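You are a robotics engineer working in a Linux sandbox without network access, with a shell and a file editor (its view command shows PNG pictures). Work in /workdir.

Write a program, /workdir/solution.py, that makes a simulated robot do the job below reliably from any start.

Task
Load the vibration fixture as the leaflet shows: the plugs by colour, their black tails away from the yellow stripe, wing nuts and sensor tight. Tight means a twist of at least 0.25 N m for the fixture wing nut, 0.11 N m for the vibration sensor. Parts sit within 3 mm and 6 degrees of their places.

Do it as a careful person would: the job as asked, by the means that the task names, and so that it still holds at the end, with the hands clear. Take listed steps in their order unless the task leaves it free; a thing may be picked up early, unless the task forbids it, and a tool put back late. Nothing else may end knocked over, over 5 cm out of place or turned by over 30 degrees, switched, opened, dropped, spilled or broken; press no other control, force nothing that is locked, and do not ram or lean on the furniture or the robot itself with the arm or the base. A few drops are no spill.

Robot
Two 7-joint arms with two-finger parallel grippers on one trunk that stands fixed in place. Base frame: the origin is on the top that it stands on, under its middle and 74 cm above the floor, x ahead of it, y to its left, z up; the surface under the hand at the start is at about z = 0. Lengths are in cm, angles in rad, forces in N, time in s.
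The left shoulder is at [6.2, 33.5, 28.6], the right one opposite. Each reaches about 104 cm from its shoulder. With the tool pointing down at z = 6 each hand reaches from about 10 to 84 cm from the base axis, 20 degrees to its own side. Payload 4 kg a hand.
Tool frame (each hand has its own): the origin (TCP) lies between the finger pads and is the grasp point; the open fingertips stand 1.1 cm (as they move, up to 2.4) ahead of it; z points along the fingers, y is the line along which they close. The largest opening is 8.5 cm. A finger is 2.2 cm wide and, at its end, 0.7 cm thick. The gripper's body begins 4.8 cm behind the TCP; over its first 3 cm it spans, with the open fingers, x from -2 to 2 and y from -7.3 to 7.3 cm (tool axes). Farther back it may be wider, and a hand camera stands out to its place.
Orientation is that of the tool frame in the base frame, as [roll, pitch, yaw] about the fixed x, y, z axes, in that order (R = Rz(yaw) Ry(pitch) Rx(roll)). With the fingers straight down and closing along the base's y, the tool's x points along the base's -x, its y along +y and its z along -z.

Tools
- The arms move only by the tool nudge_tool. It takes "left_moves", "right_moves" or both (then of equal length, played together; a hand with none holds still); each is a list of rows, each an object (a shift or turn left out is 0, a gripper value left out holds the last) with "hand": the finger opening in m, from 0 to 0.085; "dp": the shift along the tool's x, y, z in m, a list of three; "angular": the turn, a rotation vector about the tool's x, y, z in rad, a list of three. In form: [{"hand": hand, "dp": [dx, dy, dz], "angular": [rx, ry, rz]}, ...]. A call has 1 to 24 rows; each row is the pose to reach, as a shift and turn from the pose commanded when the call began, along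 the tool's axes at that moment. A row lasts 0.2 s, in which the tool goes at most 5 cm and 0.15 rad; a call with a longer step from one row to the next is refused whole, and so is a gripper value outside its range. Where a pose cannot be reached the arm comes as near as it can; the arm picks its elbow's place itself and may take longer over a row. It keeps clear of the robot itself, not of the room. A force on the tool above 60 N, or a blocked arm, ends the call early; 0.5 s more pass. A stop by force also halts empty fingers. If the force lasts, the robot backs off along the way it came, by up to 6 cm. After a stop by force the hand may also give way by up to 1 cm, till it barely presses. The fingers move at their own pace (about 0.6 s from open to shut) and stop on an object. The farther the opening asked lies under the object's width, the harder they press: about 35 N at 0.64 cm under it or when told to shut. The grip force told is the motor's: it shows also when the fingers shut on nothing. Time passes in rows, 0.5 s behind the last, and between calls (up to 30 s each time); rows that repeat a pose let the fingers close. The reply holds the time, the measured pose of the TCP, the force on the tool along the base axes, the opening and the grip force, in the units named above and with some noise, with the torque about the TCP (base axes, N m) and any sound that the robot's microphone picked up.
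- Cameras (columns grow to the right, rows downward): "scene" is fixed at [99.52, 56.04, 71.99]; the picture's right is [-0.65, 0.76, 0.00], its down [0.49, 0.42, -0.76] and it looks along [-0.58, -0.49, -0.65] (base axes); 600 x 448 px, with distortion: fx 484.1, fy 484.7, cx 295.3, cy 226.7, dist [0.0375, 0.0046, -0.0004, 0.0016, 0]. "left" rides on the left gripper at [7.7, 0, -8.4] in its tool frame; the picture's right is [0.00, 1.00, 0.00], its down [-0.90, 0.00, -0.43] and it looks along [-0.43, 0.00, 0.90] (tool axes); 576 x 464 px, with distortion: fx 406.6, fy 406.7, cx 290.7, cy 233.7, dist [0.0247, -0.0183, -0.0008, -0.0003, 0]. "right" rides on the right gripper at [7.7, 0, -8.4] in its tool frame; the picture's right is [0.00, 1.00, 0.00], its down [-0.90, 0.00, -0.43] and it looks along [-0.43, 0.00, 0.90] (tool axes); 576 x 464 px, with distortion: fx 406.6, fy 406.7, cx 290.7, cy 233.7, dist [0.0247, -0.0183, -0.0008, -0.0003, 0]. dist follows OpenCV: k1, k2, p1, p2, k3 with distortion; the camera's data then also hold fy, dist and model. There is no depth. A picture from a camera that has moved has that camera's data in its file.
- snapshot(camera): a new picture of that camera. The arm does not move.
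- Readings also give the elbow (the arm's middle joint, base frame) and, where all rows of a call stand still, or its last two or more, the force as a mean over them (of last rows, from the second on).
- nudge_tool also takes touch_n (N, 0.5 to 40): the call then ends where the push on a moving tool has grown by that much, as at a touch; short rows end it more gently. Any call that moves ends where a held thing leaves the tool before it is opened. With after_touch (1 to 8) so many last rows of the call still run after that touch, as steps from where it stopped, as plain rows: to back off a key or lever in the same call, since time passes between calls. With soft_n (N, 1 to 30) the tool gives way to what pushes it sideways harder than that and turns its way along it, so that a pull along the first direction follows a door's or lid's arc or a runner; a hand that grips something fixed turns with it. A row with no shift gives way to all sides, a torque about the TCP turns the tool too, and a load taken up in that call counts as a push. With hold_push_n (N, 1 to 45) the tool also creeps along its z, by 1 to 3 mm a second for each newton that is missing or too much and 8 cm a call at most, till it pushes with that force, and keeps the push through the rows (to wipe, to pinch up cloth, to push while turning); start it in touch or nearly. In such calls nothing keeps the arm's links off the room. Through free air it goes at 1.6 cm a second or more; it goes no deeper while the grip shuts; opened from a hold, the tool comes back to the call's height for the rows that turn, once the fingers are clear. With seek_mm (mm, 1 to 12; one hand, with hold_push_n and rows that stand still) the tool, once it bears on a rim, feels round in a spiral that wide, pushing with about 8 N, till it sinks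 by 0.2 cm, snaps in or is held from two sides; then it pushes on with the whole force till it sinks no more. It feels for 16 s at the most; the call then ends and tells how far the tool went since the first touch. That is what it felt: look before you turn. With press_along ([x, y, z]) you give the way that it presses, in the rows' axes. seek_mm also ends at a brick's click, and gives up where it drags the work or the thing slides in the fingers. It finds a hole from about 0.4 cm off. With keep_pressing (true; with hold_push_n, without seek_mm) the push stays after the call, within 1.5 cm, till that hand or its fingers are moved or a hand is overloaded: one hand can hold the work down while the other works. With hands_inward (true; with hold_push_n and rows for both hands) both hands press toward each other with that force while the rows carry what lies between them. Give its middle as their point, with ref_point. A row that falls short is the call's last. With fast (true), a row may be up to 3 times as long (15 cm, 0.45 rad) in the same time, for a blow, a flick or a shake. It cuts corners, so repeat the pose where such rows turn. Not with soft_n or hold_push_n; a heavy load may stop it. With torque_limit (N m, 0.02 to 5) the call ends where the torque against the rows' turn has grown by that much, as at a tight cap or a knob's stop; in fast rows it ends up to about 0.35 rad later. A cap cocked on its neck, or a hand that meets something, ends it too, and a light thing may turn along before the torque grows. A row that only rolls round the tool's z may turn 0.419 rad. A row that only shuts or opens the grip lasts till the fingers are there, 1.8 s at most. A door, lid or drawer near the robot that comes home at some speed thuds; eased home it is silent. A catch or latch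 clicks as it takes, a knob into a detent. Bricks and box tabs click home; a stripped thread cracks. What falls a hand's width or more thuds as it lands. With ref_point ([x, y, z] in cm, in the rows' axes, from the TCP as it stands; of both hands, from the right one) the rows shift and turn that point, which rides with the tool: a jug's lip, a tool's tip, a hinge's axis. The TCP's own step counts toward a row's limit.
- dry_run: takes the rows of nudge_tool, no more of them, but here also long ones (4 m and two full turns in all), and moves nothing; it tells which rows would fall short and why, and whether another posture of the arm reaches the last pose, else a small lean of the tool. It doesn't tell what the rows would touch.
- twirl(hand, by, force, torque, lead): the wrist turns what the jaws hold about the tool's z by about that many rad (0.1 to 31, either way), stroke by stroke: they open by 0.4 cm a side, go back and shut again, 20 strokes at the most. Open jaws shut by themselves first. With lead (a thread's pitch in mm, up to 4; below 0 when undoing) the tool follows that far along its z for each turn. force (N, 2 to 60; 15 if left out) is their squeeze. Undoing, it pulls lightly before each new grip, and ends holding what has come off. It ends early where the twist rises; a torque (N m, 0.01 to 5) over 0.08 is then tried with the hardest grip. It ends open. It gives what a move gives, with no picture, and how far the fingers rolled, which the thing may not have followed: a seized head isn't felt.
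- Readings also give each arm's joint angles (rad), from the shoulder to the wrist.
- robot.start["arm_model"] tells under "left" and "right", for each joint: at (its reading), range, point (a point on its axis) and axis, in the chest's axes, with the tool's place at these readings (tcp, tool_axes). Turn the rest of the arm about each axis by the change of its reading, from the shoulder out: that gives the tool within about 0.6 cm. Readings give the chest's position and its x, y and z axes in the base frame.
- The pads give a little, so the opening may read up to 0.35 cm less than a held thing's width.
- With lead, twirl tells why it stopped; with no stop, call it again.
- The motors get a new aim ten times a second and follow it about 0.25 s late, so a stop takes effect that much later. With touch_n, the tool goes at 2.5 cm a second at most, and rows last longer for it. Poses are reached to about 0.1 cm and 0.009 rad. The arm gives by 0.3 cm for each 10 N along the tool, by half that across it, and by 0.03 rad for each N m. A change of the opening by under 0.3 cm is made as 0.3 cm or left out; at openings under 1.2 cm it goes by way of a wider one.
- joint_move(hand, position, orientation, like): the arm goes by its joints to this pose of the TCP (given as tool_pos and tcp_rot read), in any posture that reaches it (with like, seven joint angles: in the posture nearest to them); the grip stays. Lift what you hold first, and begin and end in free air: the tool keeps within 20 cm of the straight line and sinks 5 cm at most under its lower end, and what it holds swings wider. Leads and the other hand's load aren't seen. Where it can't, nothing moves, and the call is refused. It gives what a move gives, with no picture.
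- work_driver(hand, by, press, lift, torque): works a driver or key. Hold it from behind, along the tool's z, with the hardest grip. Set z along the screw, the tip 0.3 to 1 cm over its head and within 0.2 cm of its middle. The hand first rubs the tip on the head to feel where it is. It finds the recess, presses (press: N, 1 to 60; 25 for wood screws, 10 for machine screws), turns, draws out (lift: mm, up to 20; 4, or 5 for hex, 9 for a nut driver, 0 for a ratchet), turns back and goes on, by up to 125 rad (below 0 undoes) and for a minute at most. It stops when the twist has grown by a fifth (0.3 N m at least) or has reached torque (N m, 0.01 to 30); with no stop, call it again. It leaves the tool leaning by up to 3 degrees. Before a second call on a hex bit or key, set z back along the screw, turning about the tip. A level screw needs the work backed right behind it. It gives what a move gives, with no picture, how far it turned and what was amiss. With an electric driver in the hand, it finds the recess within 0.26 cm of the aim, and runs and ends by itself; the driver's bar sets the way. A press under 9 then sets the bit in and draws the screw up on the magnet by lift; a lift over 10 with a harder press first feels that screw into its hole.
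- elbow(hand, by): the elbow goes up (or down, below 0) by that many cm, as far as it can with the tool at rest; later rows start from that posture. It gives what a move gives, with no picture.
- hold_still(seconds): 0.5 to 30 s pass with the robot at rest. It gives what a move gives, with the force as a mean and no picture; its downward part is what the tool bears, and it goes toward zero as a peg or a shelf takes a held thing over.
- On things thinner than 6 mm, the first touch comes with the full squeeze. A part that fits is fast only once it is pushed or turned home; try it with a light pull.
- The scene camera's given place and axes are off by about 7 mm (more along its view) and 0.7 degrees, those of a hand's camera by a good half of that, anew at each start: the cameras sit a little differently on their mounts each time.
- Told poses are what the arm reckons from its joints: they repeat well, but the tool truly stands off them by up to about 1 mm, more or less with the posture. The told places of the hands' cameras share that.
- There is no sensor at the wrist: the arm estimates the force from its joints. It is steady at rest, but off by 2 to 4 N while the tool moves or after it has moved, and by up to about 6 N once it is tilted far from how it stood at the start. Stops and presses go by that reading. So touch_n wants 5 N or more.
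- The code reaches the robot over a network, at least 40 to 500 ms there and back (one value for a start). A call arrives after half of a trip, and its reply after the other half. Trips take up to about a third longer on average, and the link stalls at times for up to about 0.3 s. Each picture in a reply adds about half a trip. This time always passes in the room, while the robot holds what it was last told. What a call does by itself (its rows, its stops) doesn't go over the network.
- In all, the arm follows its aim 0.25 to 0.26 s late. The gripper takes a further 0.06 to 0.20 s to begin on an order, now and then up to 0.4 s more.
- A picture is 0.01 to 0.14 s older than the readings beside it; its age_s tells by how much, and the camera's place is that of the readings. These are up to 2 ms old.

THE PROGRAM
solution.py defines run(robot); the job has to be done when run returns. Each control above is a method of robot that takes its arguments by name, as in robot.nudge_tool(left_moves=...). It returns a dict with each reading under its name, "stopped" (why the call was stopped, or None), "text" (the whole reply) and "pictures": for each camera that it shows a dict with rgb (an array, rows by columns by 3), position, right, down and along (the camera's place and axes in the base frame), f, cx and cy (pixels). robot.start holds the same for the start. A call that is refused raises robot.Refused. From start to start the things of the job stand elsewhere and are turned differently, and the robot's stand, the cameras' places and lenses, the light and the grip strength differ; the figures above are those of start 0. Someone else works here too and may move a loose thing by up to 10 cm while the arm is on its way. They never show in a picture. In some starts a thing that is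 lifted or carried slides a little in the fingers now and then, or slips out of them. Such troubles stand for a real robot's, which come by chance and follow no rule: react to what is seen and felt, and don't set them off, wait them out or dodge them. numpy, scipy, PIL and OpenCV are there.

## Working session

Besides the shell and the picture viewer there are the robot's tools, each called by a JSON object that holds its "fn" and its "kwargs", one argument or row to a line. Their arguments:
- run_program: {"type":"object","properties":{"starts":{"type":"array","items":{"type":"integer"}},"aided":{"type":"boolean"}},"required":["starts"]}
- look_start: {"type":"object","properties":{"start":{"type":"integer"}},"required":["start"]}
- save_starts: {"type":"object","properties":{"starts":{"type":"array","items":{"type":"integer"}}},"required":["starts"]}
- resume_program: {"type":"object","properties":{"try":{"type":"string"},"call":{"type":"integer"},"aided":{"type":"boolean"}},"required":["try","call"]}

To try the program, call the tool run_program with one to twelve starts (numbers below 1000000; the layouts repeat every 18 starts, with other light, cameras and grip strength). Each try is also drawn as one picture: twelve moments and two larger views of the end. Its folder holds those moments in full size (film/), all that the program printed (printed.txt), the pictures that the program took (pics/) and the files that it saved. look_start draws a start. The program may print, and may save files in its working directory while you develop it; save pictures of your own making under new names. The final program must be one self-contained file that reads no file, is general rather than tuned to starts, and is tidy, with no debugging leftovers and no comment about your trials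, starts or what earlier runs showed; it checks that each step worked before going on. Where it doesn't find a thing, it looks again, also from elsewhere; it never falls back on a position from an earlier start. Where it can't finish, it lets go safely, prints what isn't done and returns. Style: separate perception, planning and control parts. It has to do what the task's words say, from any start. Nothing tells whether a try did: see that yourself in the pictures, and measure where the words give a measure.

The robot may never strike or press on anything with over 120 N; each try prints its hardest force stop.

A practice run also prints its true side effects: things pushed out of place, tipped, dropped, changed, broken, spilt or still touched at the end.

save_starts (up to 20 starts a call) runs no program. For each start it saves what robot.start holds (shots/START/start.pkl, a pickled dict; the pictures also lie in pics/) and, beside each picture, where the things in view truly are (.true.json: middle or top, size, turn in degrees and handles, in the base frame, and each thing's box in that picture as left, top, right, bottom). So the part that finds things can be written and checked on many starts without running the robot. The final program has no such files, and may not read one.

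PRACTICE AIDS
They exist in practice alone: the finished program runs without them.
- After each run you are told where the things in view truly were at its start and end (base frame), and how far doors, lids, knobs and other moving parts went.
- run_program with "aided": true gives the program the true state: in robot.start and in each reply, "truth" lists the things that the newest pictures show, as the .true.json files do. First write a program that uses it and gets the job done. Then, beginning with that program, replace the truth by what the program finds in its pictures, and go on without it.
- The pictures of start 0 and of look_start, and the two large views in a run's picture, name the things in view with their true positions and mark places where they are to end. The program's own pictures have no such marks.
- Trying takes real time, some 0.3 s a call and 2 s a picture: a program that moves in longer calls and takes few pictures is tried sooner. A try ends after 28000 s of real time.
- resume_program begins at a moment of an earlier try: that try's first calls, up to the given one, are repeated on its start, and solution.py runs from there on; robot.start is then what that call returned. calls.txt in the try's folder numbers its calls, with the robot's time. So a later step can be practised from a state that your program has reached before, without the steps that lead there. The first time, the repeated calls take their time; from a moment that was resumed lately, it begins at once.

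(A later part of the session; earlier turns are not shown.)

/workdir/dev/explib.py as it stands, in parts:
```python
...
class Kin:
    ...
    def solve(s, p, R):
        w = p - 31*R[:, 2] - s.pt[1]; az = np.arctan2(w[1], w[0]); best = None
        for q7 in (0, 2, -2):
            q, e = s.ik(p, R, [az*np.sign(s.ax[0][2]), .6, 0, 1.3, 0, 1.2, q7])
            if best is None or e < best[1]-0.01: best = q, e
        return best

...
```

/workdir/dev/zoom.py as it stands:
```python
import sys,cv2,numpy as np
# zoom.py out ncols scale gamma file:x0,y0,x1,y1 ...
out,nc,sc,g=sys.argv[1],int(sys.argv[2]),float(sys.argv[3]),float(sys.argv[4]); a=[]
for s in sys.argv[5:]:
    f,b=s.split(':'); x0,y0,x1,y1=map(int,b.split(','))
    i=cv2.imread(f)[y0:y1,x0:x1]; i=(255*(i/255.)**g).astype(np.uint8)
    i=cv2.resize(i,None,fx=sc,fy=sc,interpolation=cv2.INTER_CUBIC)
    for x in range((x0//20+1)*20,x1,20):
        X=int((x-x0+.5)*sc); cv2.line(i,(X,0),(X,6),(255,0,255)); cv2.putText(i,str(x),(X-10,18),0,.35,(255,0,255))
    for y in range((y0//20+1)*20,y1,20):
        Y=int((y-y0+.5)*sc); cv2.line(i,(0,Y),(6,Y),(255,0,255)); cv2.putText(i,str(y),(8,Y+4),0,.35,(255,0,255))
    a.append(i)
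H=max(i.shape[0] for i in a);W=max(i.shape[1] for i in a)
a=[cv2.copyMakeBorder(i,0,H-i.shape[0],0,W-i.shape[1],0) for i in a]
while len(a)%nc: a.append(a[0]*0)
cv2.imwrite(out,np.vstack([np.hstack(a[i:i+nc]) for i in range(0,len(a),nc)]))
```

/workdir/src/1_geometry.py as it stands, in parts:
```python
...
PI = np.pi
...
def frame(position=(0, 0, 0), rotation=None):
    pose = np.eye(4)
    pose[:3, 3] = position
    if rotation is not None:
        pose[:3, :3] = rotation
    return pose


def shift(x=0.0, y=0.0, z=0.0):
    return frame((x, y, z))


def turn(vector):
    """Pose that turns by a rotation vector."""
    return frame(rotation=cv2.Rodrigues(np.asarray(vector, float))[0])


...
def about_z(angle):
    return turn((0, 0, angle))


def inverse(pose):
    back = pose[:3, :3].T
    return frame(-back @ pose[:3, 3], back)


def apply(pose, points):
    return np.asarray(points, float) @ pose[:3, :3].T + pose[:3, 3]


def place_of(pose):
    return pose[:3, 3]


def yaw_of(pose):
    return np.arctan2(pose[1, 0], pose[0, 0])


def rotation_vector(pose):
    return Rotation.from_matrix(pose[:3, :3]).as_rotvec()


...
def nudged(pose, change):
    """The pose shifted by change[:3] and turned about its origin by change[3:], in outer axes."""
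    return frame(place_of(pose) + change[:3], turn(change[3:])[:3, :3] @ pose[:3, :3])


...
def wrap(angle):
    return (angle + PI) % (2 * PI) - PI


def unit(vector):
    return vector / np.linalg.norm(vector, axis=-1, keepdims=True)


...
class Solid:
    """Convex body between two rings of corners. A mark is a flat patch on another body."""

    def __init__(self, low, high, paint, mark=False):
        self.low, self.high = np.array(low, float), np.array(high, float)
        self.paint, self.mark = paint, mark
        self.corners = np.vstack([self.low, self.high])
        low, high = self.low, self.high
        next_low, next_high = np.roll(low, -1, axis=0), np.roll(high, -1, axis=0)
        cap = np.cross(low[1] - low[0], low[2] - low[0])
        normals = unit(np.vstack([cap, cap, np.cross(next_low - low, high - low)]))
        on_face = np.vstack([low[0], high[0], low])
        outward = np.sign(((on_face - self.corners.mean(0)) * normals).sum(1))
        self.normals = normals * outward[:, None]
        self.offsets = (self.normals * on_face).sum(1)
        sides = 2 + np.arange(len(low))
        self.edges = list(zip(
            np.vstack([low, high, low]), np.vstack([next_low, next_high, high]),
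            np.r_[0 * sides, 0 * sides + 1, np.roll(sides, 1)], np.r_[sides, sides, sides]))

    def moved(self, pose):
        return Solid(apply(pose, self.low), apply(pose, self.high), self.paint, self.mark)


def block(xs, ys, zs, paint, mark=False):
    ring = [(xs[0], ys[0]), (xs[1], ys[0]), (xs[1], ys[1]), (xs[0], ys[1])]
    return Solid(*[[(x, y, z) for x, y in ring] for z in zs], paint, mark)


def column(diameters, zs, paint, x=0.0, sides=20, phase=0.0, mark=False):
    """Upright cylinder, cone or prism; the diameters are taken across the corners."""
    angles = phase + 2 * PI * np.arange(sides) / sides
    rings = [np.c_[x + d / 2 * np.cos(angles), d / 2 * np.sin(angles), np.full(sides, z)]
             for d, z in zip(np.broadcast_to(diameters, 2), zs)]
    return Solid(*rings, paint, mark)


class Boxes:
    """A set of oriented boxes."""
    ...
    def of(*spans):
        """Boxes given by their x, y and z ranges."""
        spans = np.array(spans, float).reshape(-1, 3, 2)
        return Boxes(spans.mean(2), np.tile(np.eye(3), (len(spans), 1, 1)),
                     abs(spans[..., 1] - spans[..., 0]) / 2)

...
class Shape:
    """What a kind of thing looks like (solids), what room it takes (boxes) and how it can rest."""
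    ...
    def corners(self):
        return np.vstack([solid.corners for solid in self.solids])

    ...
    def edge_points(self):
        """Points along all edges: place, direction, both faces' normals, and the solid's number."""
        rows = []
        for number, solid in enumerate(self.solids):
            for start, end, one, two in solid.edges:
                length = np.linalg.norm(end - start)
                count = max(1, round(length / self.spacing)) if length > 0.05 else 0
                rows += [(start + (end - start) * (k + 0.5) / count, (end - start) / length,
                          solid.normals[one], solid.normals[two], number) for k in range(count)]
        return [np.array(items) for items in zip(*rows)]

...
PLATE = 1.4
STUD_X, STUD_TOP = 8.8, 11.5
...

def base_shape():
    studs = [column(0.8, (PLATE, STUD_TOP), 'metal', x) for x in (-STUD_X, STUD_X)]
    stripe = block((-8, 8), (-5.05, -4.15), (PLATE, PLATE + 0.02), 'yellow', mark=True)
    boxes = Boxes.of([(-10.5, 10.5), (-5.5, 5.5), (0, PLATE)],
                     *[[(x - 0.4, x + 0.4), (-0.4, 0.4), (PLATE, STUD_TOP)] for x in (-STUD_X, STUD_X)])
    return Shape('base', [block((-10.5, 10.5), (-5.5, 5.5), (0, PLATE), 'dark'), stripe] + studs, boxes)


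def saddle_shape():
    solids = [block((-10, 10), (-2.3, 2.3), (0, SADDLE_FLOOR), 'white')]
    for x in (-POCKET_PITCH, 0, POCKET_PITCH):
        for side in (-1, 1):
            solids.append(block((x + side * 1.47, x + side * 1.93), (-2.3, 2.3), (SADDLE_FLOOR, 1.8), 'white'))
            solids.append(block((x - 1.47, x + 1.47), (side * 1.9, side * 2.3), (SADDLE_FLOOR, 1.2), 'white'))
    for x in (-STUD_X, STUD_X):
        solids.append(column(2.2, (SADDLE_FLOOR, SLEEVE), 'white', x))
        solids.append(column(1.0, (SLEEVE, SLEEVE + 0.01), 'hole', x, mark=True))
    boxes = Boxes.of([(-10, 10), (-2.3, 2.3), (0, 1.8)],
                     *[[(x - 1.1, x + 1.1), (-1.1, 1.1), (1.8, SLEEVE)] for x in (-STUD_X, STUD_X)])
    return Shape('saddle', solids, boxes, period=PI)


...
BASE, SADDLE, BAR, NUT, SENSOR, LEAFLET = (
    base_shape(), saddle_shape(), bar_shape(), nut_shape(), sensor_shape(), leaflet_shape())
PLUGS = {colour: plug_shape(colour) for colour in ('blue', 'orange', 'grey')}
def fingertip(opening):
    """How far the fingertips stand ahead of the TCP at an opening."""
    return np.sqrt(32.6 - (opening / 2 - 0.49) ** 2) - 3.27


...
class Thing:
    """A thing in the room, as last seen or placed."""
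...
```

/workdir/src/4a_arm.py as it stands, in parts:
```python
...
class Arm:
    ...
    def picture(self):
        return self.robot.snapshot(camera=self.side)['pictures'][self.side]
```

```bash
cd /workdir; cat > src/2a_view.py <<'EOF'
# ======================================================================================
# Perception
# ======================================================================================

# Each paint's range of log(red / green), log(blue / green) and log brightness, all relative to the mat.
PAINTS = {
    'mat': ((-0.04, 0.04), (-0.04, 0.04), (-0.8, 0.4)),
    'dark': ((0.14, 0.40), (0.02, 0.22), (-3.0, -0.3)),
    'plate': ((0.14, 0.32), (0.05, 0.20), (-1.5, 0.35)),
    'white': ((0.18, 0.36), (-0.10, 0.06), (-0.5, 1.0)),
    'grey': ((0.16, 0.28), (0.07, 0.17), (-0.5, 0.4)),
    'metal': ((0.11, 0.36), (-0.02, 0.22), (-3.0, 1.0)),
    'yellow': ((0.22, 0.50), (-1.30, -0.40), (-0.2, 0.5)),
    'brass': ((0.15, 0.56), (-1.10, -0.20), (-1.3, 0.5)),
    'orange': ((0.60, 1.10), (-1.10, -0.35), (-1.0, 0.4)),
    'red': ((0.70, 1.70), (-0.20, 0.20), (-1.2, 0.3)),
    'blue': ((-0.55, 0.00), (0.35, 1.00), (-1.2, 0.3)),
    'hole': ((-9.0, 9.0), (-9.0, 9.0), (-3.0, -0.3)),
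}
PAINT_SOFTNESS = (0.07, 0.07, 0.25)


def finger_shape(opening):
    """The two fingers and their links, as the hand camera sees them."""
    tip, half = fingertip(opening), opening / 2
    finger = [(0, 0), (0.6, 0), (1.35, -0.7), (1.45, -3.75), (0, -3.75)]
    link = [(0.1, -3.7), (1.5, -3.0), (2.6, -3.4), (5.0, -8.0), (0.1, -8.0)]
    return Shape('fingers', [Solid(*[[(x, side * (half + y), tip + z) for y, z in outline] for x in (-width, width)], 'dark')
                             for side in (-1, 1) for outline, width in ((finger, 1.1), (link, 1.6))])


def fingertip_shape(opening):
    """The pads alone: their inner and end edges show where the TCP lies in the picture."""
    tip, half = fingertip(opening), opening / 2
    return Shape('pads', [block((-1.1, 1.1), (side * half, side * (half + 0.55)), (tip - 3.0, tip), 'dark')
                          for side in (-1, 1)], spacing=0.1)


class View:
    """A picture of a hand camera, with the tool pose and finger opening at which it was taken."""

    def __init__(self, picture, tool, opening, mount):
        self.rgb = picture['rgb'].astype(np.float32)
        self.size = self.rgb.shape[:2]
        self.focal = np.array([picture['f'], picture.get('fy', picture['f'])])
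        self.centre = np.array([picture['cx'], picture['cy']])
        self.lens = np.r_[picture.get('dist', []), np.zeros(5)][:5]
        axes = np.c_[picture['right'], picture['down'], picture['along']]
        self.told = frame(picture['position'], Rotation.from_matrix(axes).as_matrix())
        self.tool, self.opening, self.likeness = tool, opening, {}
        self.remount(mount)

    def remount(self, mount):
        """Corrects the camera's told place by how it truly sits on the hand."""
        self.camera = self.told @ mount
        self.eye, self.from_world = place_of(self.camera), inverse(self.camera)
        fingers = self.silhouette(finger_shape(self.opening), self.tool)
        self.usable = cv2.dilate(fingers, np.ones((3, 3)), iterations=22 if np.allclose(mount, np.eye(4)) else 5) == 0

    def project(self, points):
        """Pixels of points in the base frame."""
        local = apply(self.from_world, points)
        x, y = np.moveaxis(np.clip(local[..., :2] / np.maximum(local[..., 2:], 0.5), -2, 2), -1, 0)
        k1, k2, p1, p2, k3 = self.lens
        r = np.minimum(x * x + y * y, 1.2)
        scale = 1 + r * (k1 + r * (k2 + r * k3))
        bent = [x * scale + 2 * p1 * x * y + p2 * (r + 2 * x * x), y * scale + p1 * (r + 2 * y * y) + 2 * p2 * x * y]
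        return np.stack(bent, -1) * self.focal + self.centre

    def sample(self, image, pixels):
        """Values of an image at pixels; zero outside the picture."""
        flat = np.asarray(pixels, np.float32).reshape(-1, pixels.shape[-2], 2)
        values = cv2.remap(np.asarray(image, np.float32), flat, None, cv2.INTER_LINEAR)
        return values.reshape(pixels.shape[:-1] + image.shape[2:])

    def pixel_size(self, point):
        return np.linalg.norm(point - self.eye, axis=-1) / self.focal[0]

    def draw(self, canvas, solid, pose, value):
        hull = cv2.convexHull(np.round(16 * self.project(apply(pose, solid.corners))).astype(np.int32))
        cv2.fillConvexPoly(canvas, hull, value, shift=4)

    def silhouette(self, shape, pose):
        canvas = np.zeros(self.size, np.uint8)
        for solid in shape.solids:
            self.draw(canvas, solid, pose, 1)
        return canvas

    def covered(self, things):
        canvas = np.zeros(self.size, np.uint8)
        for thing in things:
            canvas |= self.silhouette(thing.shape, thing.pose)
        return canvas

    @cached_property
    def tints(self):
        logs = np.log(cv2.GaussianBlur(self.rgb, (0, 0), 0.7) + 8)
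        red, green, blue = np.moveaxis(logs, -1, 0)
        mat = (green - red > 0.11) & (green - red < 0.4) & (green - blue > 0.02) & (green - blue < 0.25) & (green > 4)
        red, green, blue = np.moveaxis(logs - np.median(logs[mat] if mat.sum() > 500 else [[4.8, 5.04, 4.93]], 0), -1, 0)
        return red - green, blue - green, (red + green + blue) / 3

    def like(self, paint):
        """How well each pixel fits a paint, from 0 to 1."""
        if paint not in self.likeness:
            off = [np.maximum(low - tint, tint - high) / softness
                   for tint, (low, high), softness in zip(self.tints, PAINTS[paint], PAINT_SOFTNESS)]
            self.likeness[paint] = np.clip(1 - np.maximum.reduce(off), 0, 1)
        return self.likeness[paint]


def ray_entries(shape, pose, eye, points):
    """Where the rays from the eye through the points enter each body (1 is at the point; inf: missed)."""
    normals, offsets, firsts = shape.planes
    back = inverse(pose)
    eye = apply(back, eye)
    slope = (apply(back, points) - eye) @ normals.T
    crossing = (offsets - normals @ eye) / np.where(abs(slope) < 1e-9, 1e-9, slope)
    enter = np.maximum.reduceat(np.where(slope < 0, crossing, 0), firsts, axis=1)
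    leave = np.minimum.reduceat(np.where(slope >= 0, crossing, np.inf), firsts, axis=1)
    return np.where(enter < leave, enter, np.inf)


def outline(view, thing, others):
    """Points (in the thing's frame) on its visible borders, with their outward directions and paints."""
    points, tangents, one, two, numbers = thing.shape.edge_points
    rays = apply(inverse(thing.pose), view.eye) - points
    keep = ((one * rays).sum(1) > 0) != ((two * rays).sum(1) > 0)
    outward = unit(np.cross(tangents[keep], rays[keep]) + 1e-9)
    outward *= np.sign((outward * (one + two)[keep]).sum(1, keepdims=True))
    points, paints = points[keep], np.array([solid.paint for solid in thing.shape.solids])[numbers[keep]]
    places = apply(thing.pose, points)
    beside = apply(thing.pose, points + outward * 2.5 * view.pixel_size(places)[:, None])
    on_edge = apply(thing.pose, points + outward * 0.005)
    keep = view.sample(view.usable, view.project(places)[None])[0] > 0.99
    sight = unit(thing.middle - view.eye)
    for other in [thing] + [other for other in others if other is not thing]:
        if np.linalg.norm(np.cross(other.middle - view.eye, sight)) < other.shape.radius + 1.5 * thing.shape.radius:
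            same = paints[:, None] == np.array([solid.paint for solid in other.shape.solids if not solid.mark])
            next_to = ray_entries(other.shape, other.pose, view.eye, beside)
            keep &= ~((ray_entries(other.shape, other.pose, view.eye, on_edge) < 0.995) | (next_to < 0.985)
                      | (same & np.isfinite(next_to))).any(1)
    return points[keep], outward[keep], paints[keep]


def match_edges(view, thing, others, reach):
    """Finds the picture's edge across each border point; gives points, normals, edge positions, weights."""
    points, outward, paints = outline(view, thing, others)
    if not len(points):
        return points, np.zeros((0, 2)), np.zeros(0), np.zeros(0)
    pixels = view.project(apply(thing.pose, points))
    normals = unit(view.project(apply(thing.pose, points + 0.02 * outward)) - pixels)
    steps = np.arange(-reach - 3, reach + 3.1, 0.5)
    lines = pixels[:, None] + steps[:, None] * normals[:, None]
    along = (normals[:, ::-1] * (1, -1))[:, None]
    colours = sum(view.sample(view.rgb, lines + k * along) for k in (-1, 0, 1)) / 3
    strength = np.linalg.norm(colours[:, 7:-3] + colours[:, 6:-4] - colours[:, 4:-6] - colours[:, 3:-7], axis=2)
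    strength *= view.sample(view.usable, lines[:, 5:-5]) > 0.99
    likeness = np.zeros(lines.shape[:2])
    for paint in set(paints):
        likeness[paints == paint] = view.sample(view.like(paint), lines[paints == paint])
    before, middle, after = strength[:, :-2], strength[:, 1:-1], strength[:, 2:]
    fitting = 0.15 + likeness[:, 2:-10] * (1 - 0.8 * likeness[:, 10:-2])
    merit = np.sqrt(middle) * fitting * ((middle >= before) & (middle > after)) * np.exp(-0.7 * (steps[6:-6] / reach) ** 2)
    best = np.arange(len(points)), merit.argmax(1)
    curve = np.minimum(before[best] - 2 * middle[best] + after[best], -1e-6)
    offsets = steps[6:-6][best[1]] + 0.25 * np.clip((before[best] - after[best]) / curve, -1, 1)
    weights = np.clip((middle[best] - 8) / 30, 0, 1) * np.minimum(fitting[best] + 0.2, 1) * (merit[best] > 0)
    return points, normals, (pixels * normals).sum(1) + offsets, weights


def fit_edges(arrange, spread, reaches, others=()):
    """Fits parameters so that model borders lie on picture edges.

    arrange(parameters) lists (view, thing) pairs; spread is how far each parameter may be from zero.
    Returns the parameters and the share of border points that found their edge.
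    """
    spread = np.array(spread, float)
    values, support = np.zeros(len(spread)), 0.0
    for reach in reaches:
        matches = [match_edges(view, thing, others, reach) for view, thing in arrange(values)]
        weights = np.concatenate([match[3] for match in matches])
        if len(weights) < 8:
            return values, 0.0

        def misses(parameters):
            return np.concatenate([(view.project(apply(thing.pose, points)) * normals).sum(1) - edges
                                   for (view, thing), (points, normals, edges, _) in zip(arrange(parameters), matches)])

        start, start_miss = values, misses(values)
        slopes = np.array([misses(values + step) - start_miss for step in 1e-4 * np.eye(len(values))]).T / 1e-4
        miss = start_miss
        for scale in (reach / 2, reach / 3, reach / 4, reach / 4):
            weighted = slopes.T * weights / (1 + (miss / scale) ** 2) / (4 * scale) ** 2
            values = start - np.linalg.solve(weighted @ slopes + np.diag(spread ** -2.0),
                                             weighted @ start_miss + start / spread ** 2)
            miss = start_miss + slopes @ (values - start)
        support = np.mean((abs(miss) < 1.0) & (weights > 0.1))
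    return values, support


EOF
sed -i "s/(0, PLATE), 'dark'), stripe/(0, PLATE), 'plate'), stripe/" src/1_geometry.py
cat > dev/pv.py <<'EOF'
import sys,glob,pickle,time,os
os.environ['OMP_NUM_THREADS']='1'; os.environ['OPENBLAS_NUM_THREADS']='1'
for f in sorted(glob.glob('/workdir/src/*.py')): exec(compile(open(f).read(),f,'exec'))
np.set_printoptions(precision=3,suppress=True,linewidth=200)
def load(f,mount=np.eye(4)):
    d=pickle.load(open(f,'rb')); v=View(d['pic'],d['tool'],d['width'],mount); v.truth=d.get('truth'); v.name=f; return v
def true_thing(t):
    n=t['name']; P=shift(t['centre'][0],t['centre'][1],0)@about_z(np.radians(t['yaw']))
    if n=='fixture base': return Thing(BASE,P)
    if n=='plug saddle': return Thing(SADDLE,P)
    if n=='clamp bar': return Thing(BAR,P)
    if 'field plug' in n: s=PLUGS[n.split()[0]]; return Thing(s,P@about_z(PI/2)@s.rests['level'])
    if n=='fixture wing nut':
        r='level' if t['tilt']>45 else 'upright'; return Thing(NUT,P@NUT.rests[r],r)
    if n=='vibration sensor': return Thing(SENSOR,P@about_z(PI/2)@SENSOR.rests['level'])
    if n=='leaflet': return Thing(LEAFLET,P@shift(y=-9.65))
def true_things(T): return [x for x in map(true_thing,T) if x]
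def overlay(v,things,others=(),sc=2,box=None,edges=True):
    im=cv2.resize(np.clip(v.rgb[...,::-1],0,255).astype(np.uint8),None,fx=sc,fy=sc,interpolation=cv2.INTER_CUBIC)
    cs,_=cv2.findContours(cv2.resize((~v.usable).astype(np.uint8),None,fx=sc,fy=sc),cv2.RETR_LIST,cv2.CHAIN_APPROX_NONE); cv2.drawContours(im,cs,-1,(255,255,0),1)
    for t in things:
        p,n,e,w=match_edges(v,t,others,2.5)
        if not len(p): continue
        u=v.project(apply(t.pose,p)); m=e-(u*n).sum(1)
        for a,k,ww in zip((u+.5)*sc-.5,m,w): cv2.circle(im,tuple(np.round(a*16).astype(int).tolist()),16,(255,0,255) if abs(k)<1 and ww>.1 else (0,0,255),-1,cv2.LINE_AA,4)
    if box is not None:
        c=(v.project(box[0][None])[0]*sc).astype(int); r=box[1]; im=cv2.copyMakeBorder(im,r,r,r,r,0); c=np.clip(c,0,[im.shape[1]-2*r,im.shape[0]-2*r]); im=im[c[1]:c[1]+2*r,c[0]:c[0]+2*r]
    return im
def sheet(ims,nc,out='/workdir/pics/m.png'):
    H=max(i.shape[0] for i in ims);W=max(i.shape[1] for i in ims); a=[cv2.copyMakeBorder(i,0,H-i.shape[0],0,W-i.shape[1],0) for i in ims]
    while len(a)%nc: a.append(a[0]*0)
    cv2.imwrite(out,np.vstack([np.hstack(a[i:i+nc]) for i in range(0,len(a),nc)]))
def motion(x): return frame(x[:3])@turn(x[3:6])
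EOF
cat > dev/cal1.py <<'EOF'
exec(open('/workdir/dev/pv.py').read())
M={}
for k,side in [(k,'left') for k in (0,1,2,3,4,5,9,11,12,14,15,16)]+[(k,'right') for k in (11,14,15)]:
    V=[load(f) for f in sorted(glob.glob(f'runs/020_start{k}/{side}_cal?.pkl'))]
    b=[t for t in true_things(V[0].truth) if t.shape is BASE][0]; t0=time.time(); mount=np.eye(4); pose=b.pose
    for reaches in ((16,10,5),(3,2)):
        def arr(x):
            d=motion(x); P=nudged(pose,np.r_[x[6:8],0,0,0,x[8]])
            return [(v,Thing(BASE,v.camera@inverse(d)@v.from_world@P)) for v in V]
        x,s=fit_edges(arr,[.5]*3+[.01]*3+[1,1,.1],reaches)
        mount=mount@motion(x); pose=nudged(pose,np.r_[x[6:8],0,0,0,x[8]])
        for v in V: v.remount(mount)
    dev=[]
    for v in V:
        y,_=fit_edges(lambda y:[(v,Thing(BASE,nudged(pose,np.r_[y[:3],0,0,y[3]])))],[1,1,1,.1],(3,2)); dev.append(y)
    M[k,side]=mount,pose
    print(k,side,len(V),place_of(mount),np.degrees(rotation_vector(mount)),'sup',round(s,2),'vs truth',place_of(pose)[:2]-place_of(b.pose)[:2],round(np.degrees(wrap(yaw_of(pose)-yaw_of(b.pose))),2),'scatter',np.std(dev,0),round(time.time()-t0,1))
    if k==5: sheet([overlay(v,[Thing(BASE,pose),Thing(fingertip_shape(v.opening),v.tool)],sc=1.35) for v in V[:4]],2)
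pickle.dump(M,open('dev/mounts.pkl','wb'))
EOF
python dev/cal1.py
```

```text
0 left 6 [-0.438 -0.165 -0.382] [ 0.089 -0.112 -0.151] sup 0.5 vs truth [-0.038 -0.125] -0.37 scatter [0.025 0.036 0.057 0.004] 0.2
1 left 6 [ 0.049  0.707 -0.502] [ 0.09   0.103 -0.717] sup 0.47 vs truth [-0.102 -0.128] -0.14 scatter [0.048 0.054 0.123 0.006] 0.2
2 left 6 [-0.11   0.299 -0.145] [ 0.214  0.019 -0.102] sup 0.53 vs truth [-0.118  0.025] 0.24 scatter [0.027 0.043 0.1   0.005] 0.2
3 left 6 [ 0.063  0.217 -0.2  ] [-0.397 -0.01  -0.08 ] sup 0.5 vs truth [0.049 0.176] -0.2 scatter [0.04  0.049 0.128 0.004] 0.2
4 left 6 [-0.066  0.588  0.302] [ 0.253  0.158 -0.   ] sup 0.49 vs truth [-0.028  0.188] 0.01 scatter [0.065 0.047 0.088 0.007] 0.2
5 left 6 [-0.132 -0.419 -0.587] [-0.95  -0.045 -0.164] sup 0.53 vs truth [0.215 0.097] 0.6 scatter [0.033 0.015 0.027 0.004] 0.2
9 left 6 [ 0.163  0.024 -0.019] [ 0.464 -0.392  0.22 ] sup 0.5 vs truth [0.066 0.104] -0.11 scatter [0.035 0.06  0.144 0.005] 0.2
11 left 6 [-0.128 -0.098  0.231] [ 0.061  0.262 -0.37 ] sup 0.51 vs truth [0.055 0.09 ] 0.66 scatter [0.055 0.032 0.089 0.003] 0.2
12 left 6 [0.484 0.178 0.36 ] [ 0.311  0.406 -0.587] sup 0.54 vs truth [-0.123  0.004] -0.04 scatter [0.029 0.029 0.106 0.004] 0.2
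14 left 6 [0.225 0.816 0.317] [0.383 0.02  0.6  ] sup 0.55 vs truth [-0.105  0.146] -0.6 scatter [0.066 0.032 0.077 0.006] 0.2
15 left 6 [0.525 0.112 0.269] [-0.238  0.566 -0.502] sup 0.56 vs truth [-0.005 -0.066] -0.1 scatter [0.035 0.025 0.137 0.004] 0.2
16 left 6 [-0.01  -0.235 -0.117] [ 0.548 -0.039 -0.391] sup 0.66 vs truth [-0.005 -0.067] -0.69 scatter [0.011 0.019 0.047 0.001] 0.2
11 right 6 [-0.1   -0.356 -0.413] [-0.213  0.159  0.08 ] sup 0.58 vs truth [-0.027  0.11 ] 0.53 scatter [0.015 0.016 0.051 0.001] 0.2
14 right 6 [ 0.026 -0.035 -0.325] [-0.687  0.283  0.215] sup 0.52 vs truth [-0.066  0.036] 0.16 scatter [0.062 0.022 0.096 0.005] 0.2
15 right 6 [-0.079  0.456  0.065] [ 0.969 -0.167  0.276] sup 0.56 vs truth [ 0.061 -0.182] -0.46 scatter [0.025 0.02  0.046 0.004] 0.2
```

View /workdir/pics/m.png

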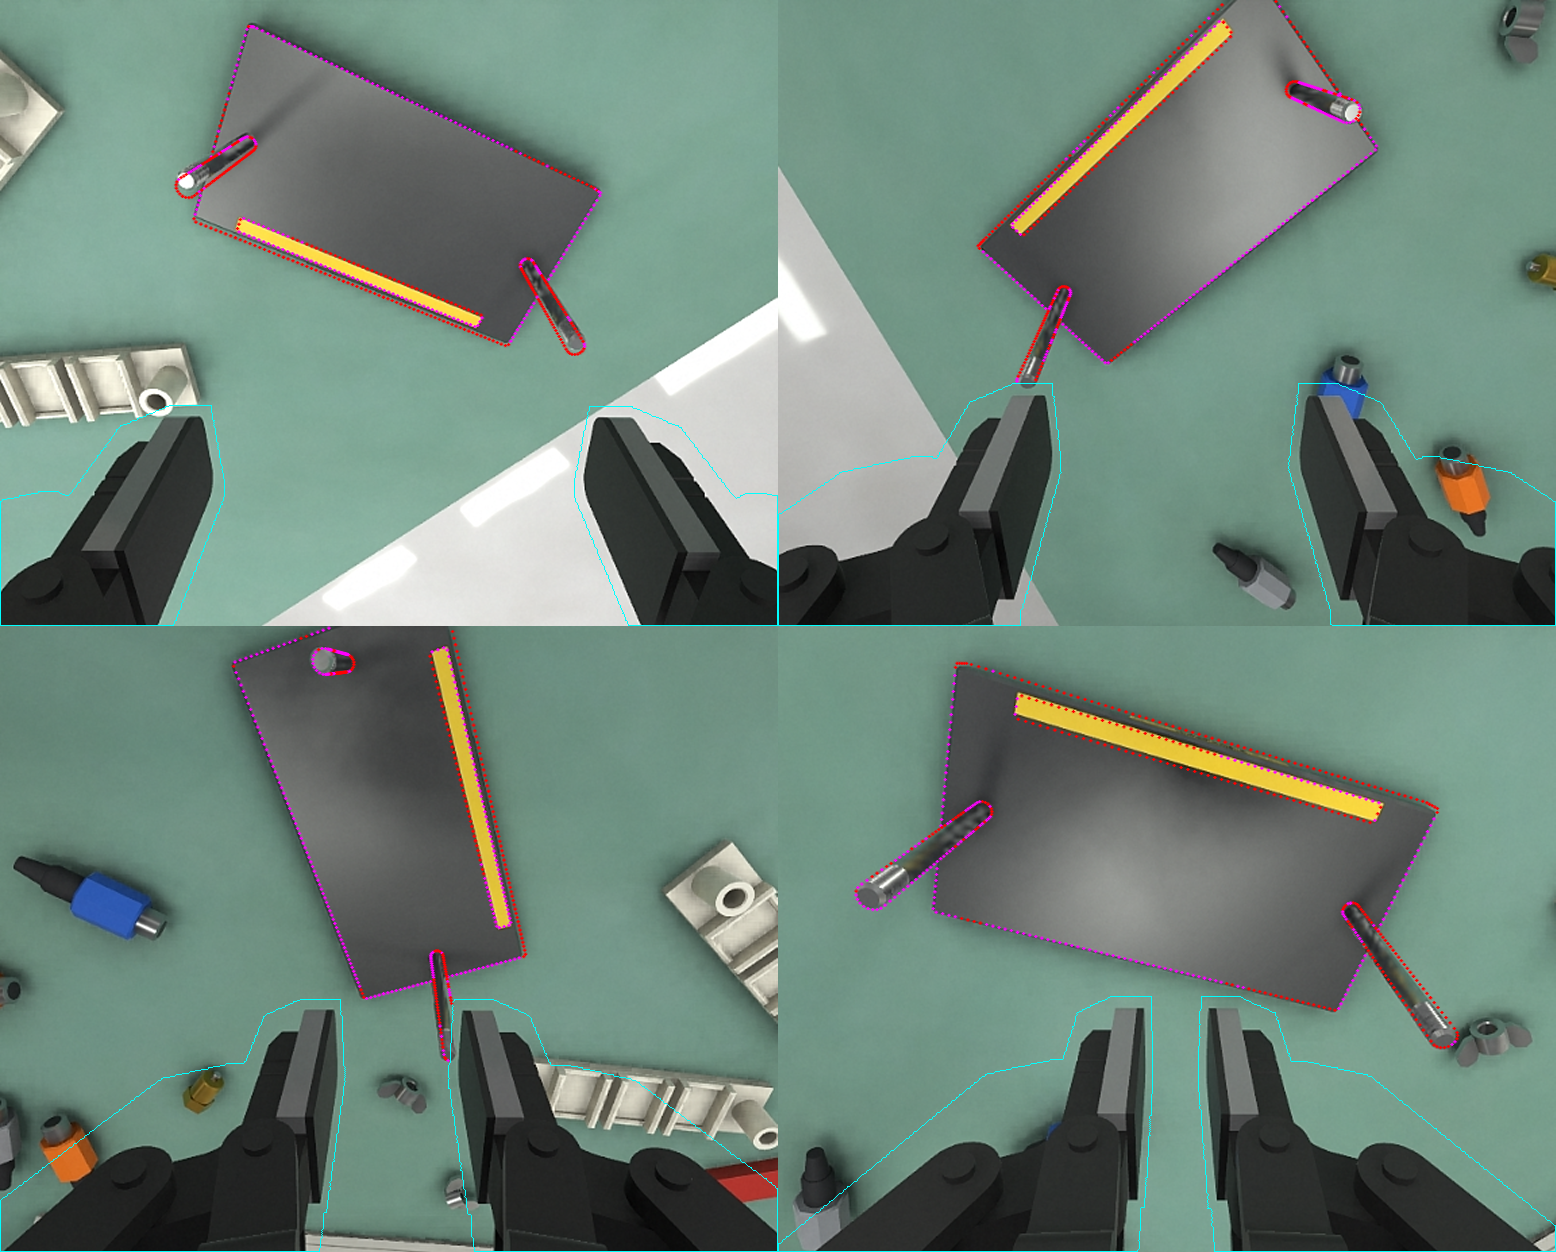

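```bash
cd /workdir; R=runs/020_start; python dev/zoom.py pics/m.png 3 3.6 0.7 ${R}5/left_cal3.png:110,10,250,130 ${R}5/left_cal3.png:40,110,180,230 ${R}12/left_cal3.png:220,250,360,370 ${R}12/left_near1.png:30,140,170,260 ${R}12/left_near1.png:130,260,270,380 runs/014_start0/s_over.png:220,220,360,340 runs/011_start0/n_over.png:240,200,380,320 runs/011_start0/n_over.png:240,280,380,400 runs/014_start0/s_over.png:220,280,360,400
```

```text
(no output)
```

View /workdir/pics/m.png

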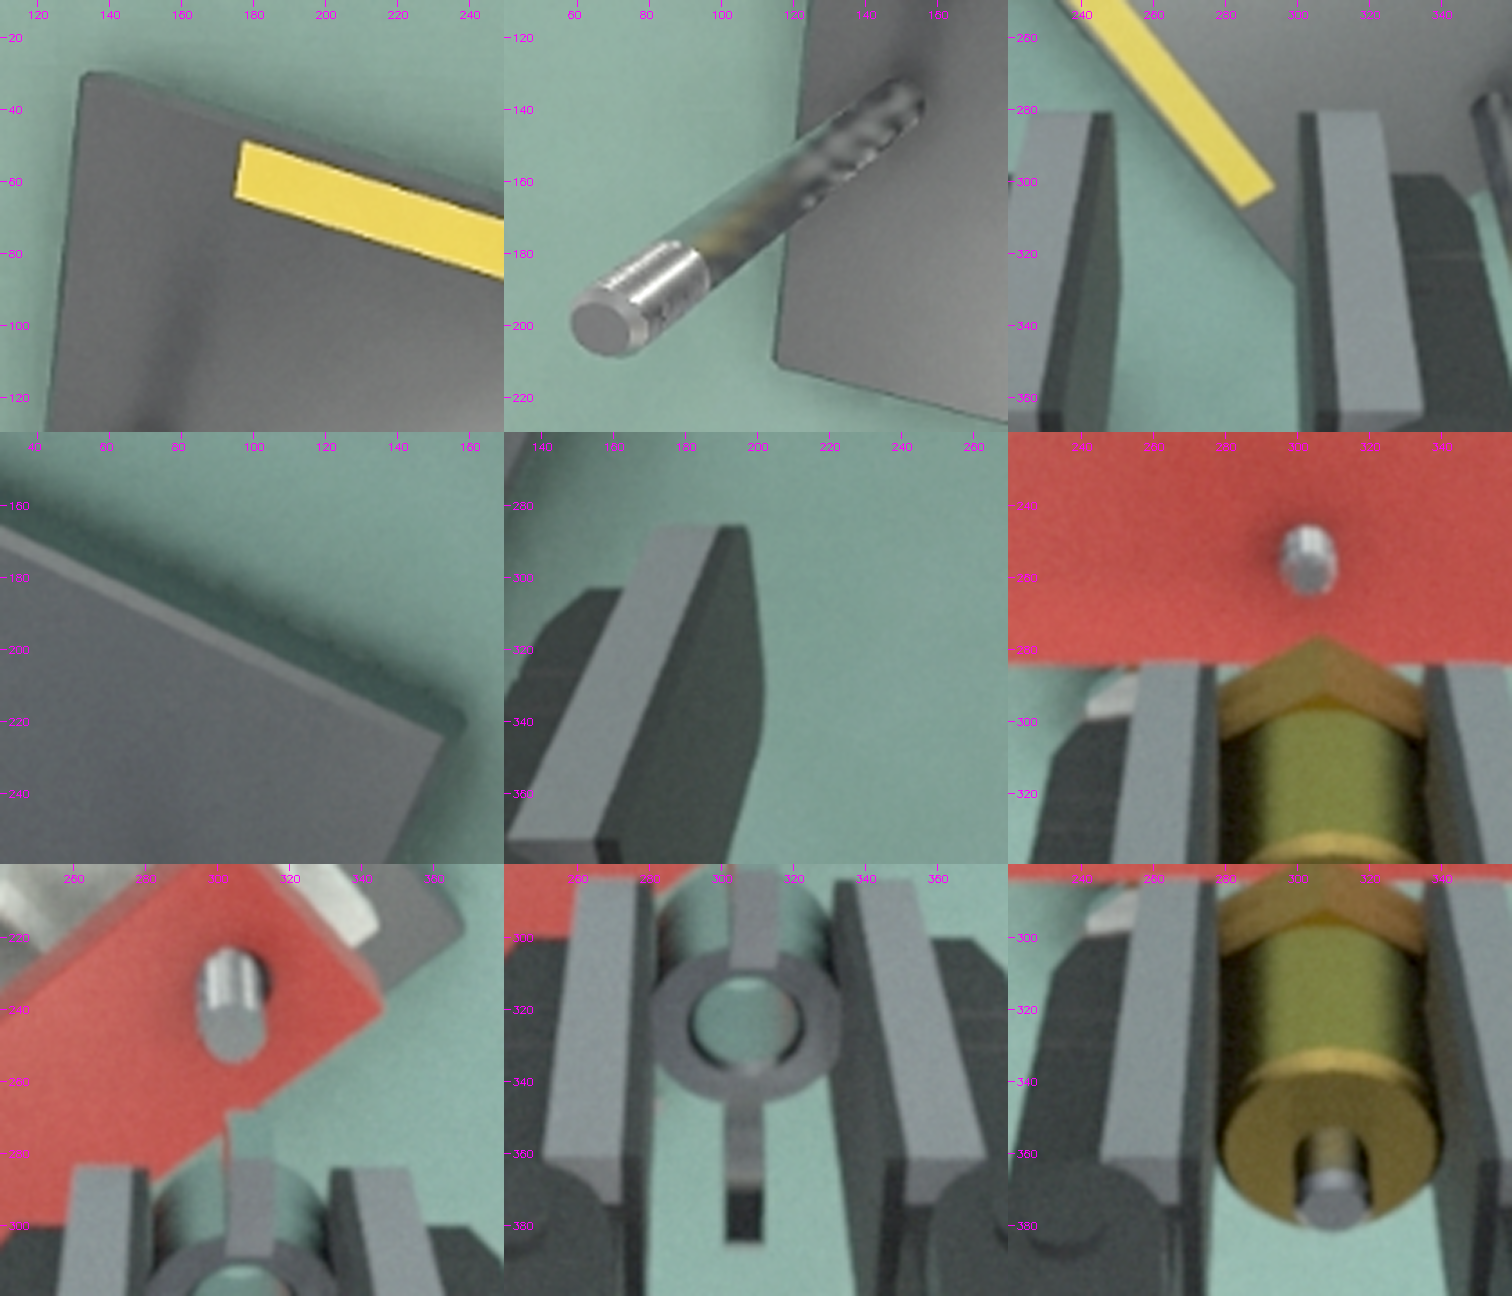

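```bash
cd /workdir; python - <<'EOF'
s=open('src/1_geometry.py').read()
s=s.replace('''    """Convex body between two rings of corners. A mark is a flat patch on another body."""

    def __init__(self, low, high, paint, mark=False):
        self.low, self.high = np.array(low, float), np.array(high, float)
        self.paint, self.mark = paint, mark
''','''    """Convex body between two rings of corners.

    A mark is a flat patch on another body. Edges under the height sharp_from don't show well in pictures.
    """

    def __init__(self, low, high, paint, mark=False, sharp_from=-np.inf):
        self.low, self.high = np.array(low, float), np.array(high, float)
        self.paint, self.mark, self.sharp_from = paint, mark, sharp_from
''')
s=s.replace("def block(xs, ys, zs, paint, mark=False):","def block(xs, ys, zs, paint, **options):").replace("for z in zs], paint, mark)","for z in zs], paint, **options)")
s=s.replace("phase=0.0, mark=False):","phase=0.0, **options):").replace("Solid(*rings, paint, mark)","Solid(*rings, paint, **options)")
s=s.replace("if length > 0.05 else 0","if length > 0.05 and start[2] > solid.sharp_from else 0")
open('src/1_geometry.py','w').write(s)
EOF
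cat > dev/dims.py <<'EOF'
exec(open('/workdir/dev/pv.py').read())
from scipy.spatial import cKDTree
def fit_dims(build,p0,sig,groups,iters=3,reach=(4,3,2)):
    """groups: list of (arrange(x,shape)->[(view,thing)], spread, others); per group nuisance parameters are marginalised"""
    p=np.array(p0,float); sig=np.array(sig,float); X=[np.zeros(len(g[1])) for g in groups]
    for r in reach:
        S=build(p); D=[build(p+1e-4*e) for e in np.eye(len(p))]; H=np.diag(sig**-2.); b=(p-p0)/sig**2; tree=cKDTree(S.edge_points[0]); sup=[]; res=[]
        dP=[(d.edge_points[0]-S.edge_points[0])/1e-4 if len(d.edge_points[0])==len(S.edge_points[0]) else None for d in D]
        assert all(d is not None for d in dP),[d is None for d in dP]
        for gi,(arr,spread,others) in enumerate(groups):
            x,s=fit_edges(lambda x:arr(x+X[gi],S),spread,(r*2,r,r),others); X[gi]+=x; x=X[gi]; sup.append(s)
            ms=[match_edges(v,t,others,r) for v,t in arr(x,S)]; idx=[tree.query(m[0])[1] if len(m[0]) else np.zeros(0,int) for m in ms]
            f=lambda x,dp=None:np.concatenate([(v.project(apply(t.pose,m[0]+(0 if dp is None else 1e-4*dp[i])))*m[1]).sum(1)-m[2] for (v,t),m,i in zip(arr(x,S),ms,idx)])
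            m0=f(x); w=np.concatenate([m[3] for m in ms])/(1+(m0/(r/3))**2)/4; res+=list(m0[w>.05])
            A=np.array([f(x+1e-4*e)-m0 for e in np.eye(len(x))]).T/1e-4; B=np.array([f(x,d)-m0 for d in dP]).T/1e-4
            N=np.linalg.inv(A.T*w@A+np.diag(np.array(spread)**-2.)); C=B.T*w@A
            H+=B.T*w@B-C@N@C.T; b+=B.T*w@m0-C@N@(A.T*w@m0+x/np.array(spread)**2)
        p=p-np.linalg.solve(H,b); print(p,'sup',round(np.mean(sup),2),'mad',round(np.median(np.abs(res)),3))
    print('sd',np.sqrt(np.diag(np.linalg.inv(H)))); return p,X
EOF
cat > dev/dim_base.py <<'EOF'
exec(open('/workdir/dev/dims.py').read())
def build(p):
    L,W,sx,y0,y1,d,dt,top,X=p
    sol=[block((-L,L),(-W,W),(0,PLATE-.07),'plate',sharp_from=.7),block((-sx,sx),(y0,y1),(PLATE,PLATE+.02),'yellow',mark=True)]
    for x in (-X,X): sol+=[column(.7,(PLATE,10.1),'metal',x,sharp_from=99),column(d,(10.1,top-.12),'metal',x),column((d,dt),(top-.12,top),'metal',x)]
    return Shape('base',sol)
M=pickle.load(open('dev/mounts.pkl','rb')); G=[]
for (k,side),(mount,pose) in M.items():
    V=[load(f,mount) for f in sorted(glob.glob(f'runs/020_start{k}/{side}_cal?.pkl'))]
    def arr(x,S,V=V,pose=pose):
        d=motion(x); P=nudged(pose,np.r_[x[6:8],0,0,0,x[8]])
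        return [(v,Thing(S,nudged(v.camera@inverse(d)@v.from_world@P,np.r_[x[9+3*i:12+3*i],0,0,0]))) for i,v in enumerate(V)]
    G.append((arr,[.5]*3+[.01]*3+[1,1,.1]+[.03]*3*len(V),()))
p,X=fit_dims(build,[10.46,5.46,8.01,-5.2,-4.2,.8,.6,11.5,8.8],[.1]*9,G,reach=(4,3,2,2))
for ((k,side),(mount,pose)),x in zip(list(M.items()),X):
    M[k,side]=mount@motion(x),nudged(pose,np.r_[x[6:8],0,0,0,x[8]]); print(k,side,place_of(M[k,side][0]),np.degrees(rotation_vector(M[k,side][0])),x[9:].reshape(-1,3).std(0))
pickle.dump(M,open('dev/mounts2.pkl','wb'))
EOF
python dev/dim_base.py
```

```text
[10.448  5.453  8.016 -5.203 -4.356  0.788  0.652 11.502  8.785] sup 0.61 mad 0.533
[10.437  5.452  8.014 -5.2   -4.361  0.788  0.675 11.48   8.775] sup 0.82 mad 0.309
[10.429  5.455  8.009 -5.194 -4.356  0.79   0.683 11.469  8.766] sup 0.87 mad 0.253
[10.425  5.458  8.006 -5.192 -4.355  0.791  0.691 11.462  8.76 ] sup 0.88 mad 0.239
sd [0.009 0.005 0.01  0.005 0.005 0.005 0.02  0.02  0.009]
0 left [-0.441 -0.129 -0.31 ] [ 0.11  -0.063 -0.169] [0.022 0.027 0.018]
1 left [-0.025  0.535 -0.484] [-0.151  0.149 -0.355] [0.024 0.015 0.031]
2 left [ 0.019  0.108 -0.057] [-0.19  -0.242  0.304] [0.013 0.022 0.032]
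3 left [-0.041  0.186 -0.222] [-0.456  0.205 -0.409] [0.022 0.01  0.016]
4 left [-0.066  0.397  0.281] [-0.192  0.179 -0.254] [0.016 0.015 0.028]
5 left [-0.193 -0.208 -0.448] [-0.536  0.065 -0.05 ] [0.02  0.01  0.034]
9 left [-0.108 -0.081 -0.075] [ 0.162  0.134 -0.254] [0.027 0.017 0.027]
11 left [-0.028 -0.154  0.261] [-0.079 -0.093  0.197] [0.028 0.024 0.011]
12 left [0.324 0.107 0.398] [ 0.099  0.712 -0.286] [0.012 0.009 0.035]
14 left [0.27  0.533 0.291] [-0.096 -0.041  0.129] [0.021 0.023 0.026]
15 left [0.565 0.066 0.392] [-0.226  0.487 -0.042] [0.013 0.012 0.023]
16 left [ 0.004 -0.288 -0.011] [ 0.525 -0.054 -0.255] [0.011 0.015 0.033]
11 right [-0.059 -0.069 -0.304] [ 0.315  0.125 -0.06 ] [0.018 0.017 0.029]
14 right [ 0.134  0.166 -0.276] [-0.257  0.092  0.342] [0.023 0.02  0.021]
15 right [-0.154  0.184  0.163] [ 0.447 -0.139  0.533] [0.012 0.012 0.03 ]
```

```bash
cd /workdir; python - <<'EOF'
s=open('src/1_geometry.py').read()
a=s.index("def base_shape():"); b=s.index("def saddle_shape():")
s=s[:a]+'''def base_shape():
    """Origin in the middle of the underside, x along the row of studs, the yellow stripe toward -y."""
    solids = [block((-10.46, 10.46), (-5.47, 5.47), (0, PLATE - 0.07), 'plate', sharp_from=0.7),
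              block((-8.025, 8.025), (-5.205, -4.37), (PLATE, PLATE + 0.02), 'yellow', mark=True)]
    for x in (-STUD_X, STUD_X):
        solids += [column(0.7, (PLATE, 10.1), 'metal', x, sharp_from=np.inf),
                   column(0.8, (10.1, STUD_TOP - 0.12), 'metal', x),
                   column((0.8, 0.68), (STUD_TOP - 0.12, STUD_TOP), 'metal', x)]
    boxes = Boxes.of([(-10.5, 10.5), (-5.5, 5.5), (0, PLATE)],
                     *[[(x - 0.4, x + 0.4), (-0.4, 0.4), (PLATE, STUD_TOP)] for x in (-STUD_X, STUD_X)])
    return Shape('base', solids, boxes)


'''+s[b:]
open('src/1_geometry.py','w').write(s)
s=open('src/2a_view.py').read()
s=s.replace("link = [(0.1, -3.7), (1.5, -3.0), (2.6, -3.4), (5.0, -8.0), (0.1, -8.0)]","link = [(0.3, -3.7), (1.5, -3.6), (2.5, -4.0), (3.6, -7.0), (0.3, -7.0)]").replace("(link, 1.6)","(link, 1.4)")
open('src/2a_view.py','w').write(s)
EOF
cat > dev/dim_pad.py <<'EOF'
exec(open('/workdir/dev/dims.py').read())
M=pickle.load(open('dev/mounts2.pkl','rb')); ims=[]
for (k,side),(mount,pose) in M.items():
    V=[load(f,mount) for f in sorted(glob.glob(f'runs/020_start{k}/{side}_cal?.pkl'))]
    def arr(x):
        d=motion(x); P=nudged(pose,np.r_[x[6:8],0,0,0,x[8]])
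        return [(v,Thing(BASE,nudged(v.camera@inverse(d)@v.from_world@P,np.r_[x[9+3*i:12+3*i],0,0,0]))) for i,v in enumerate(V)]
    x,s=fit_edges(arr,[.5]*3+[.01]*3+[1,1,.1]+[.03]*3*len(V),(3,2,2)); mount=mount@motion(x); M[k,side]=mount,nudged(pose,np.r_[x[6:8],0,0,0,x[8]])
    out=[]
    for v in V:
        v.remount(mount)
        if k==5 and len(ims)<4: ims.append(overlay(v,[Thing(BASE,M[k,side][1])],sc=1.35))
        v.usable[:]=True; v.usable[385:]=False
        if v.opening>1:
            S=fingertip_shape(v.opening); y,s2=fit_edges(lambda y:[(v,Thing(S,v.tool@shift(y[0],y[1],0)))],[1,1],(6,3,2)); out.append([*y,s2])
    print(k,side,round(s,2),np.array(out).T.round(2).tolist())
pickle.dump(M,open('dev/mounts3.pkl','wb')); sheet(ims,2)
EOF
python dev/dim_pad.py
```

```text
0 left 0.79 [[0.18, 0.15, 0.27, 0.47, 0.23], [0.08, 0.07, 0.03, -0.02, 0.04], [0.61, 0.52, 0.44, 0.36, 0.46]]
1 left 0.77 [[0.06, 0.07, 0.26, 0.33, -0.03], [0.02, -0.02, 0.04, -0.04, -0.02], [0.52, 0.46, 0.47, 0.44, 0.46]]
2 left 0.86 [[0.06, 0.15, 0.03, 0.47, 0.17], [0.0, -0.07, -0.01, -0.05, -0.1], [0.42, 0.35, 0.47, 0.51, 0.47]]
3 left 0.88 [[0.16, 0.16, 0.3, -0.07, 0.23], [0.03, -0.04, -0.04, 0.05, -0.04], [0.6, 0.47, 0.46, 0.25, 0.42]]
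4 left 0.91 [[0.08, 0.13, 0.1, 0.24, 0.18], [0.03, -0.06, -0.12, -0.07, -0.05], [0.56, 0.49, 0.46, 0.39, 0.45]]
5 left 0.94 [[0.17, 0.22, 0.36, 0.54, 0.08], [-0.07, -0.02, -0.01, -0.04, -0.02], [0.68, 0.54, 0.45, 0.44, 0.45]]
9 left 0.86 [[0.18, 0.22, 0.41, 0.58, 0.2], [0.02, -0.04, 0.02, -0.07, -0.08], [0.38, 0.41, 0.43, 0.44, 0.39]]
11 left 0.92 [[0.14, 0.23, 0.36, 0.57, 0.23], [0.06, -0.08, 0.0, -0.07, -0.02], [0.69, 0.59, 0.46, 0.45, 0.47]]
12 left 0.86 [[0.09, 0.14, 0.21, 0.4, 0.23], [0.06, 0.01, 0.03, 0.06, 0.06], [0.47, 0.55, 0.45, 0.35, 0.47]]
14 left 0.95 [[-0.05, 0.06, 0.13, -0.37, 0.11], [0.07, 0.03, 0.08, -0.11, 0.06], [0.51, 0.45, 0.4, 0.37, 0.38]]
15 left 0.84 [[0.12, 0.15, 0.27, 0.49, 0.18], [0.05, -0.03, -0.02, 0.0, -0.04], [0.65, 0.55, 0.46, 0.39, 0.49]]
16 left 0.85 [[0.1, 0.16, 0.22, 0.44, 0.18], [-0.08, 0.03, -0.02, 0.04, 0.02], [0.62, 0.6, 0.48, 0.51, 0.41]]
11 right 0.91 [[0.17, 0.18, 0.23, 0.43, 0.26], [-0.05, 0.05, -0.03, -0.01, 0.1], [0.68, 0.53, 0.44, 0.38, 0.5]]
14 right 0.89 [[0.24, 0.15, 0.39, 0.49, 0.21], [0.01, -0.07, -0.11, -0.08, -0.0], [0.61, 0.33, 0.36, 0.25, 0.34]]
15 right 0.89 [[0.12, 0.13, 0.19, 0.32, 0.16], [-0.06, 0.06, -0.08, 0.02, -0.04], [0.55, 0.56, 0.51, 0.47, 0.51]]
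```

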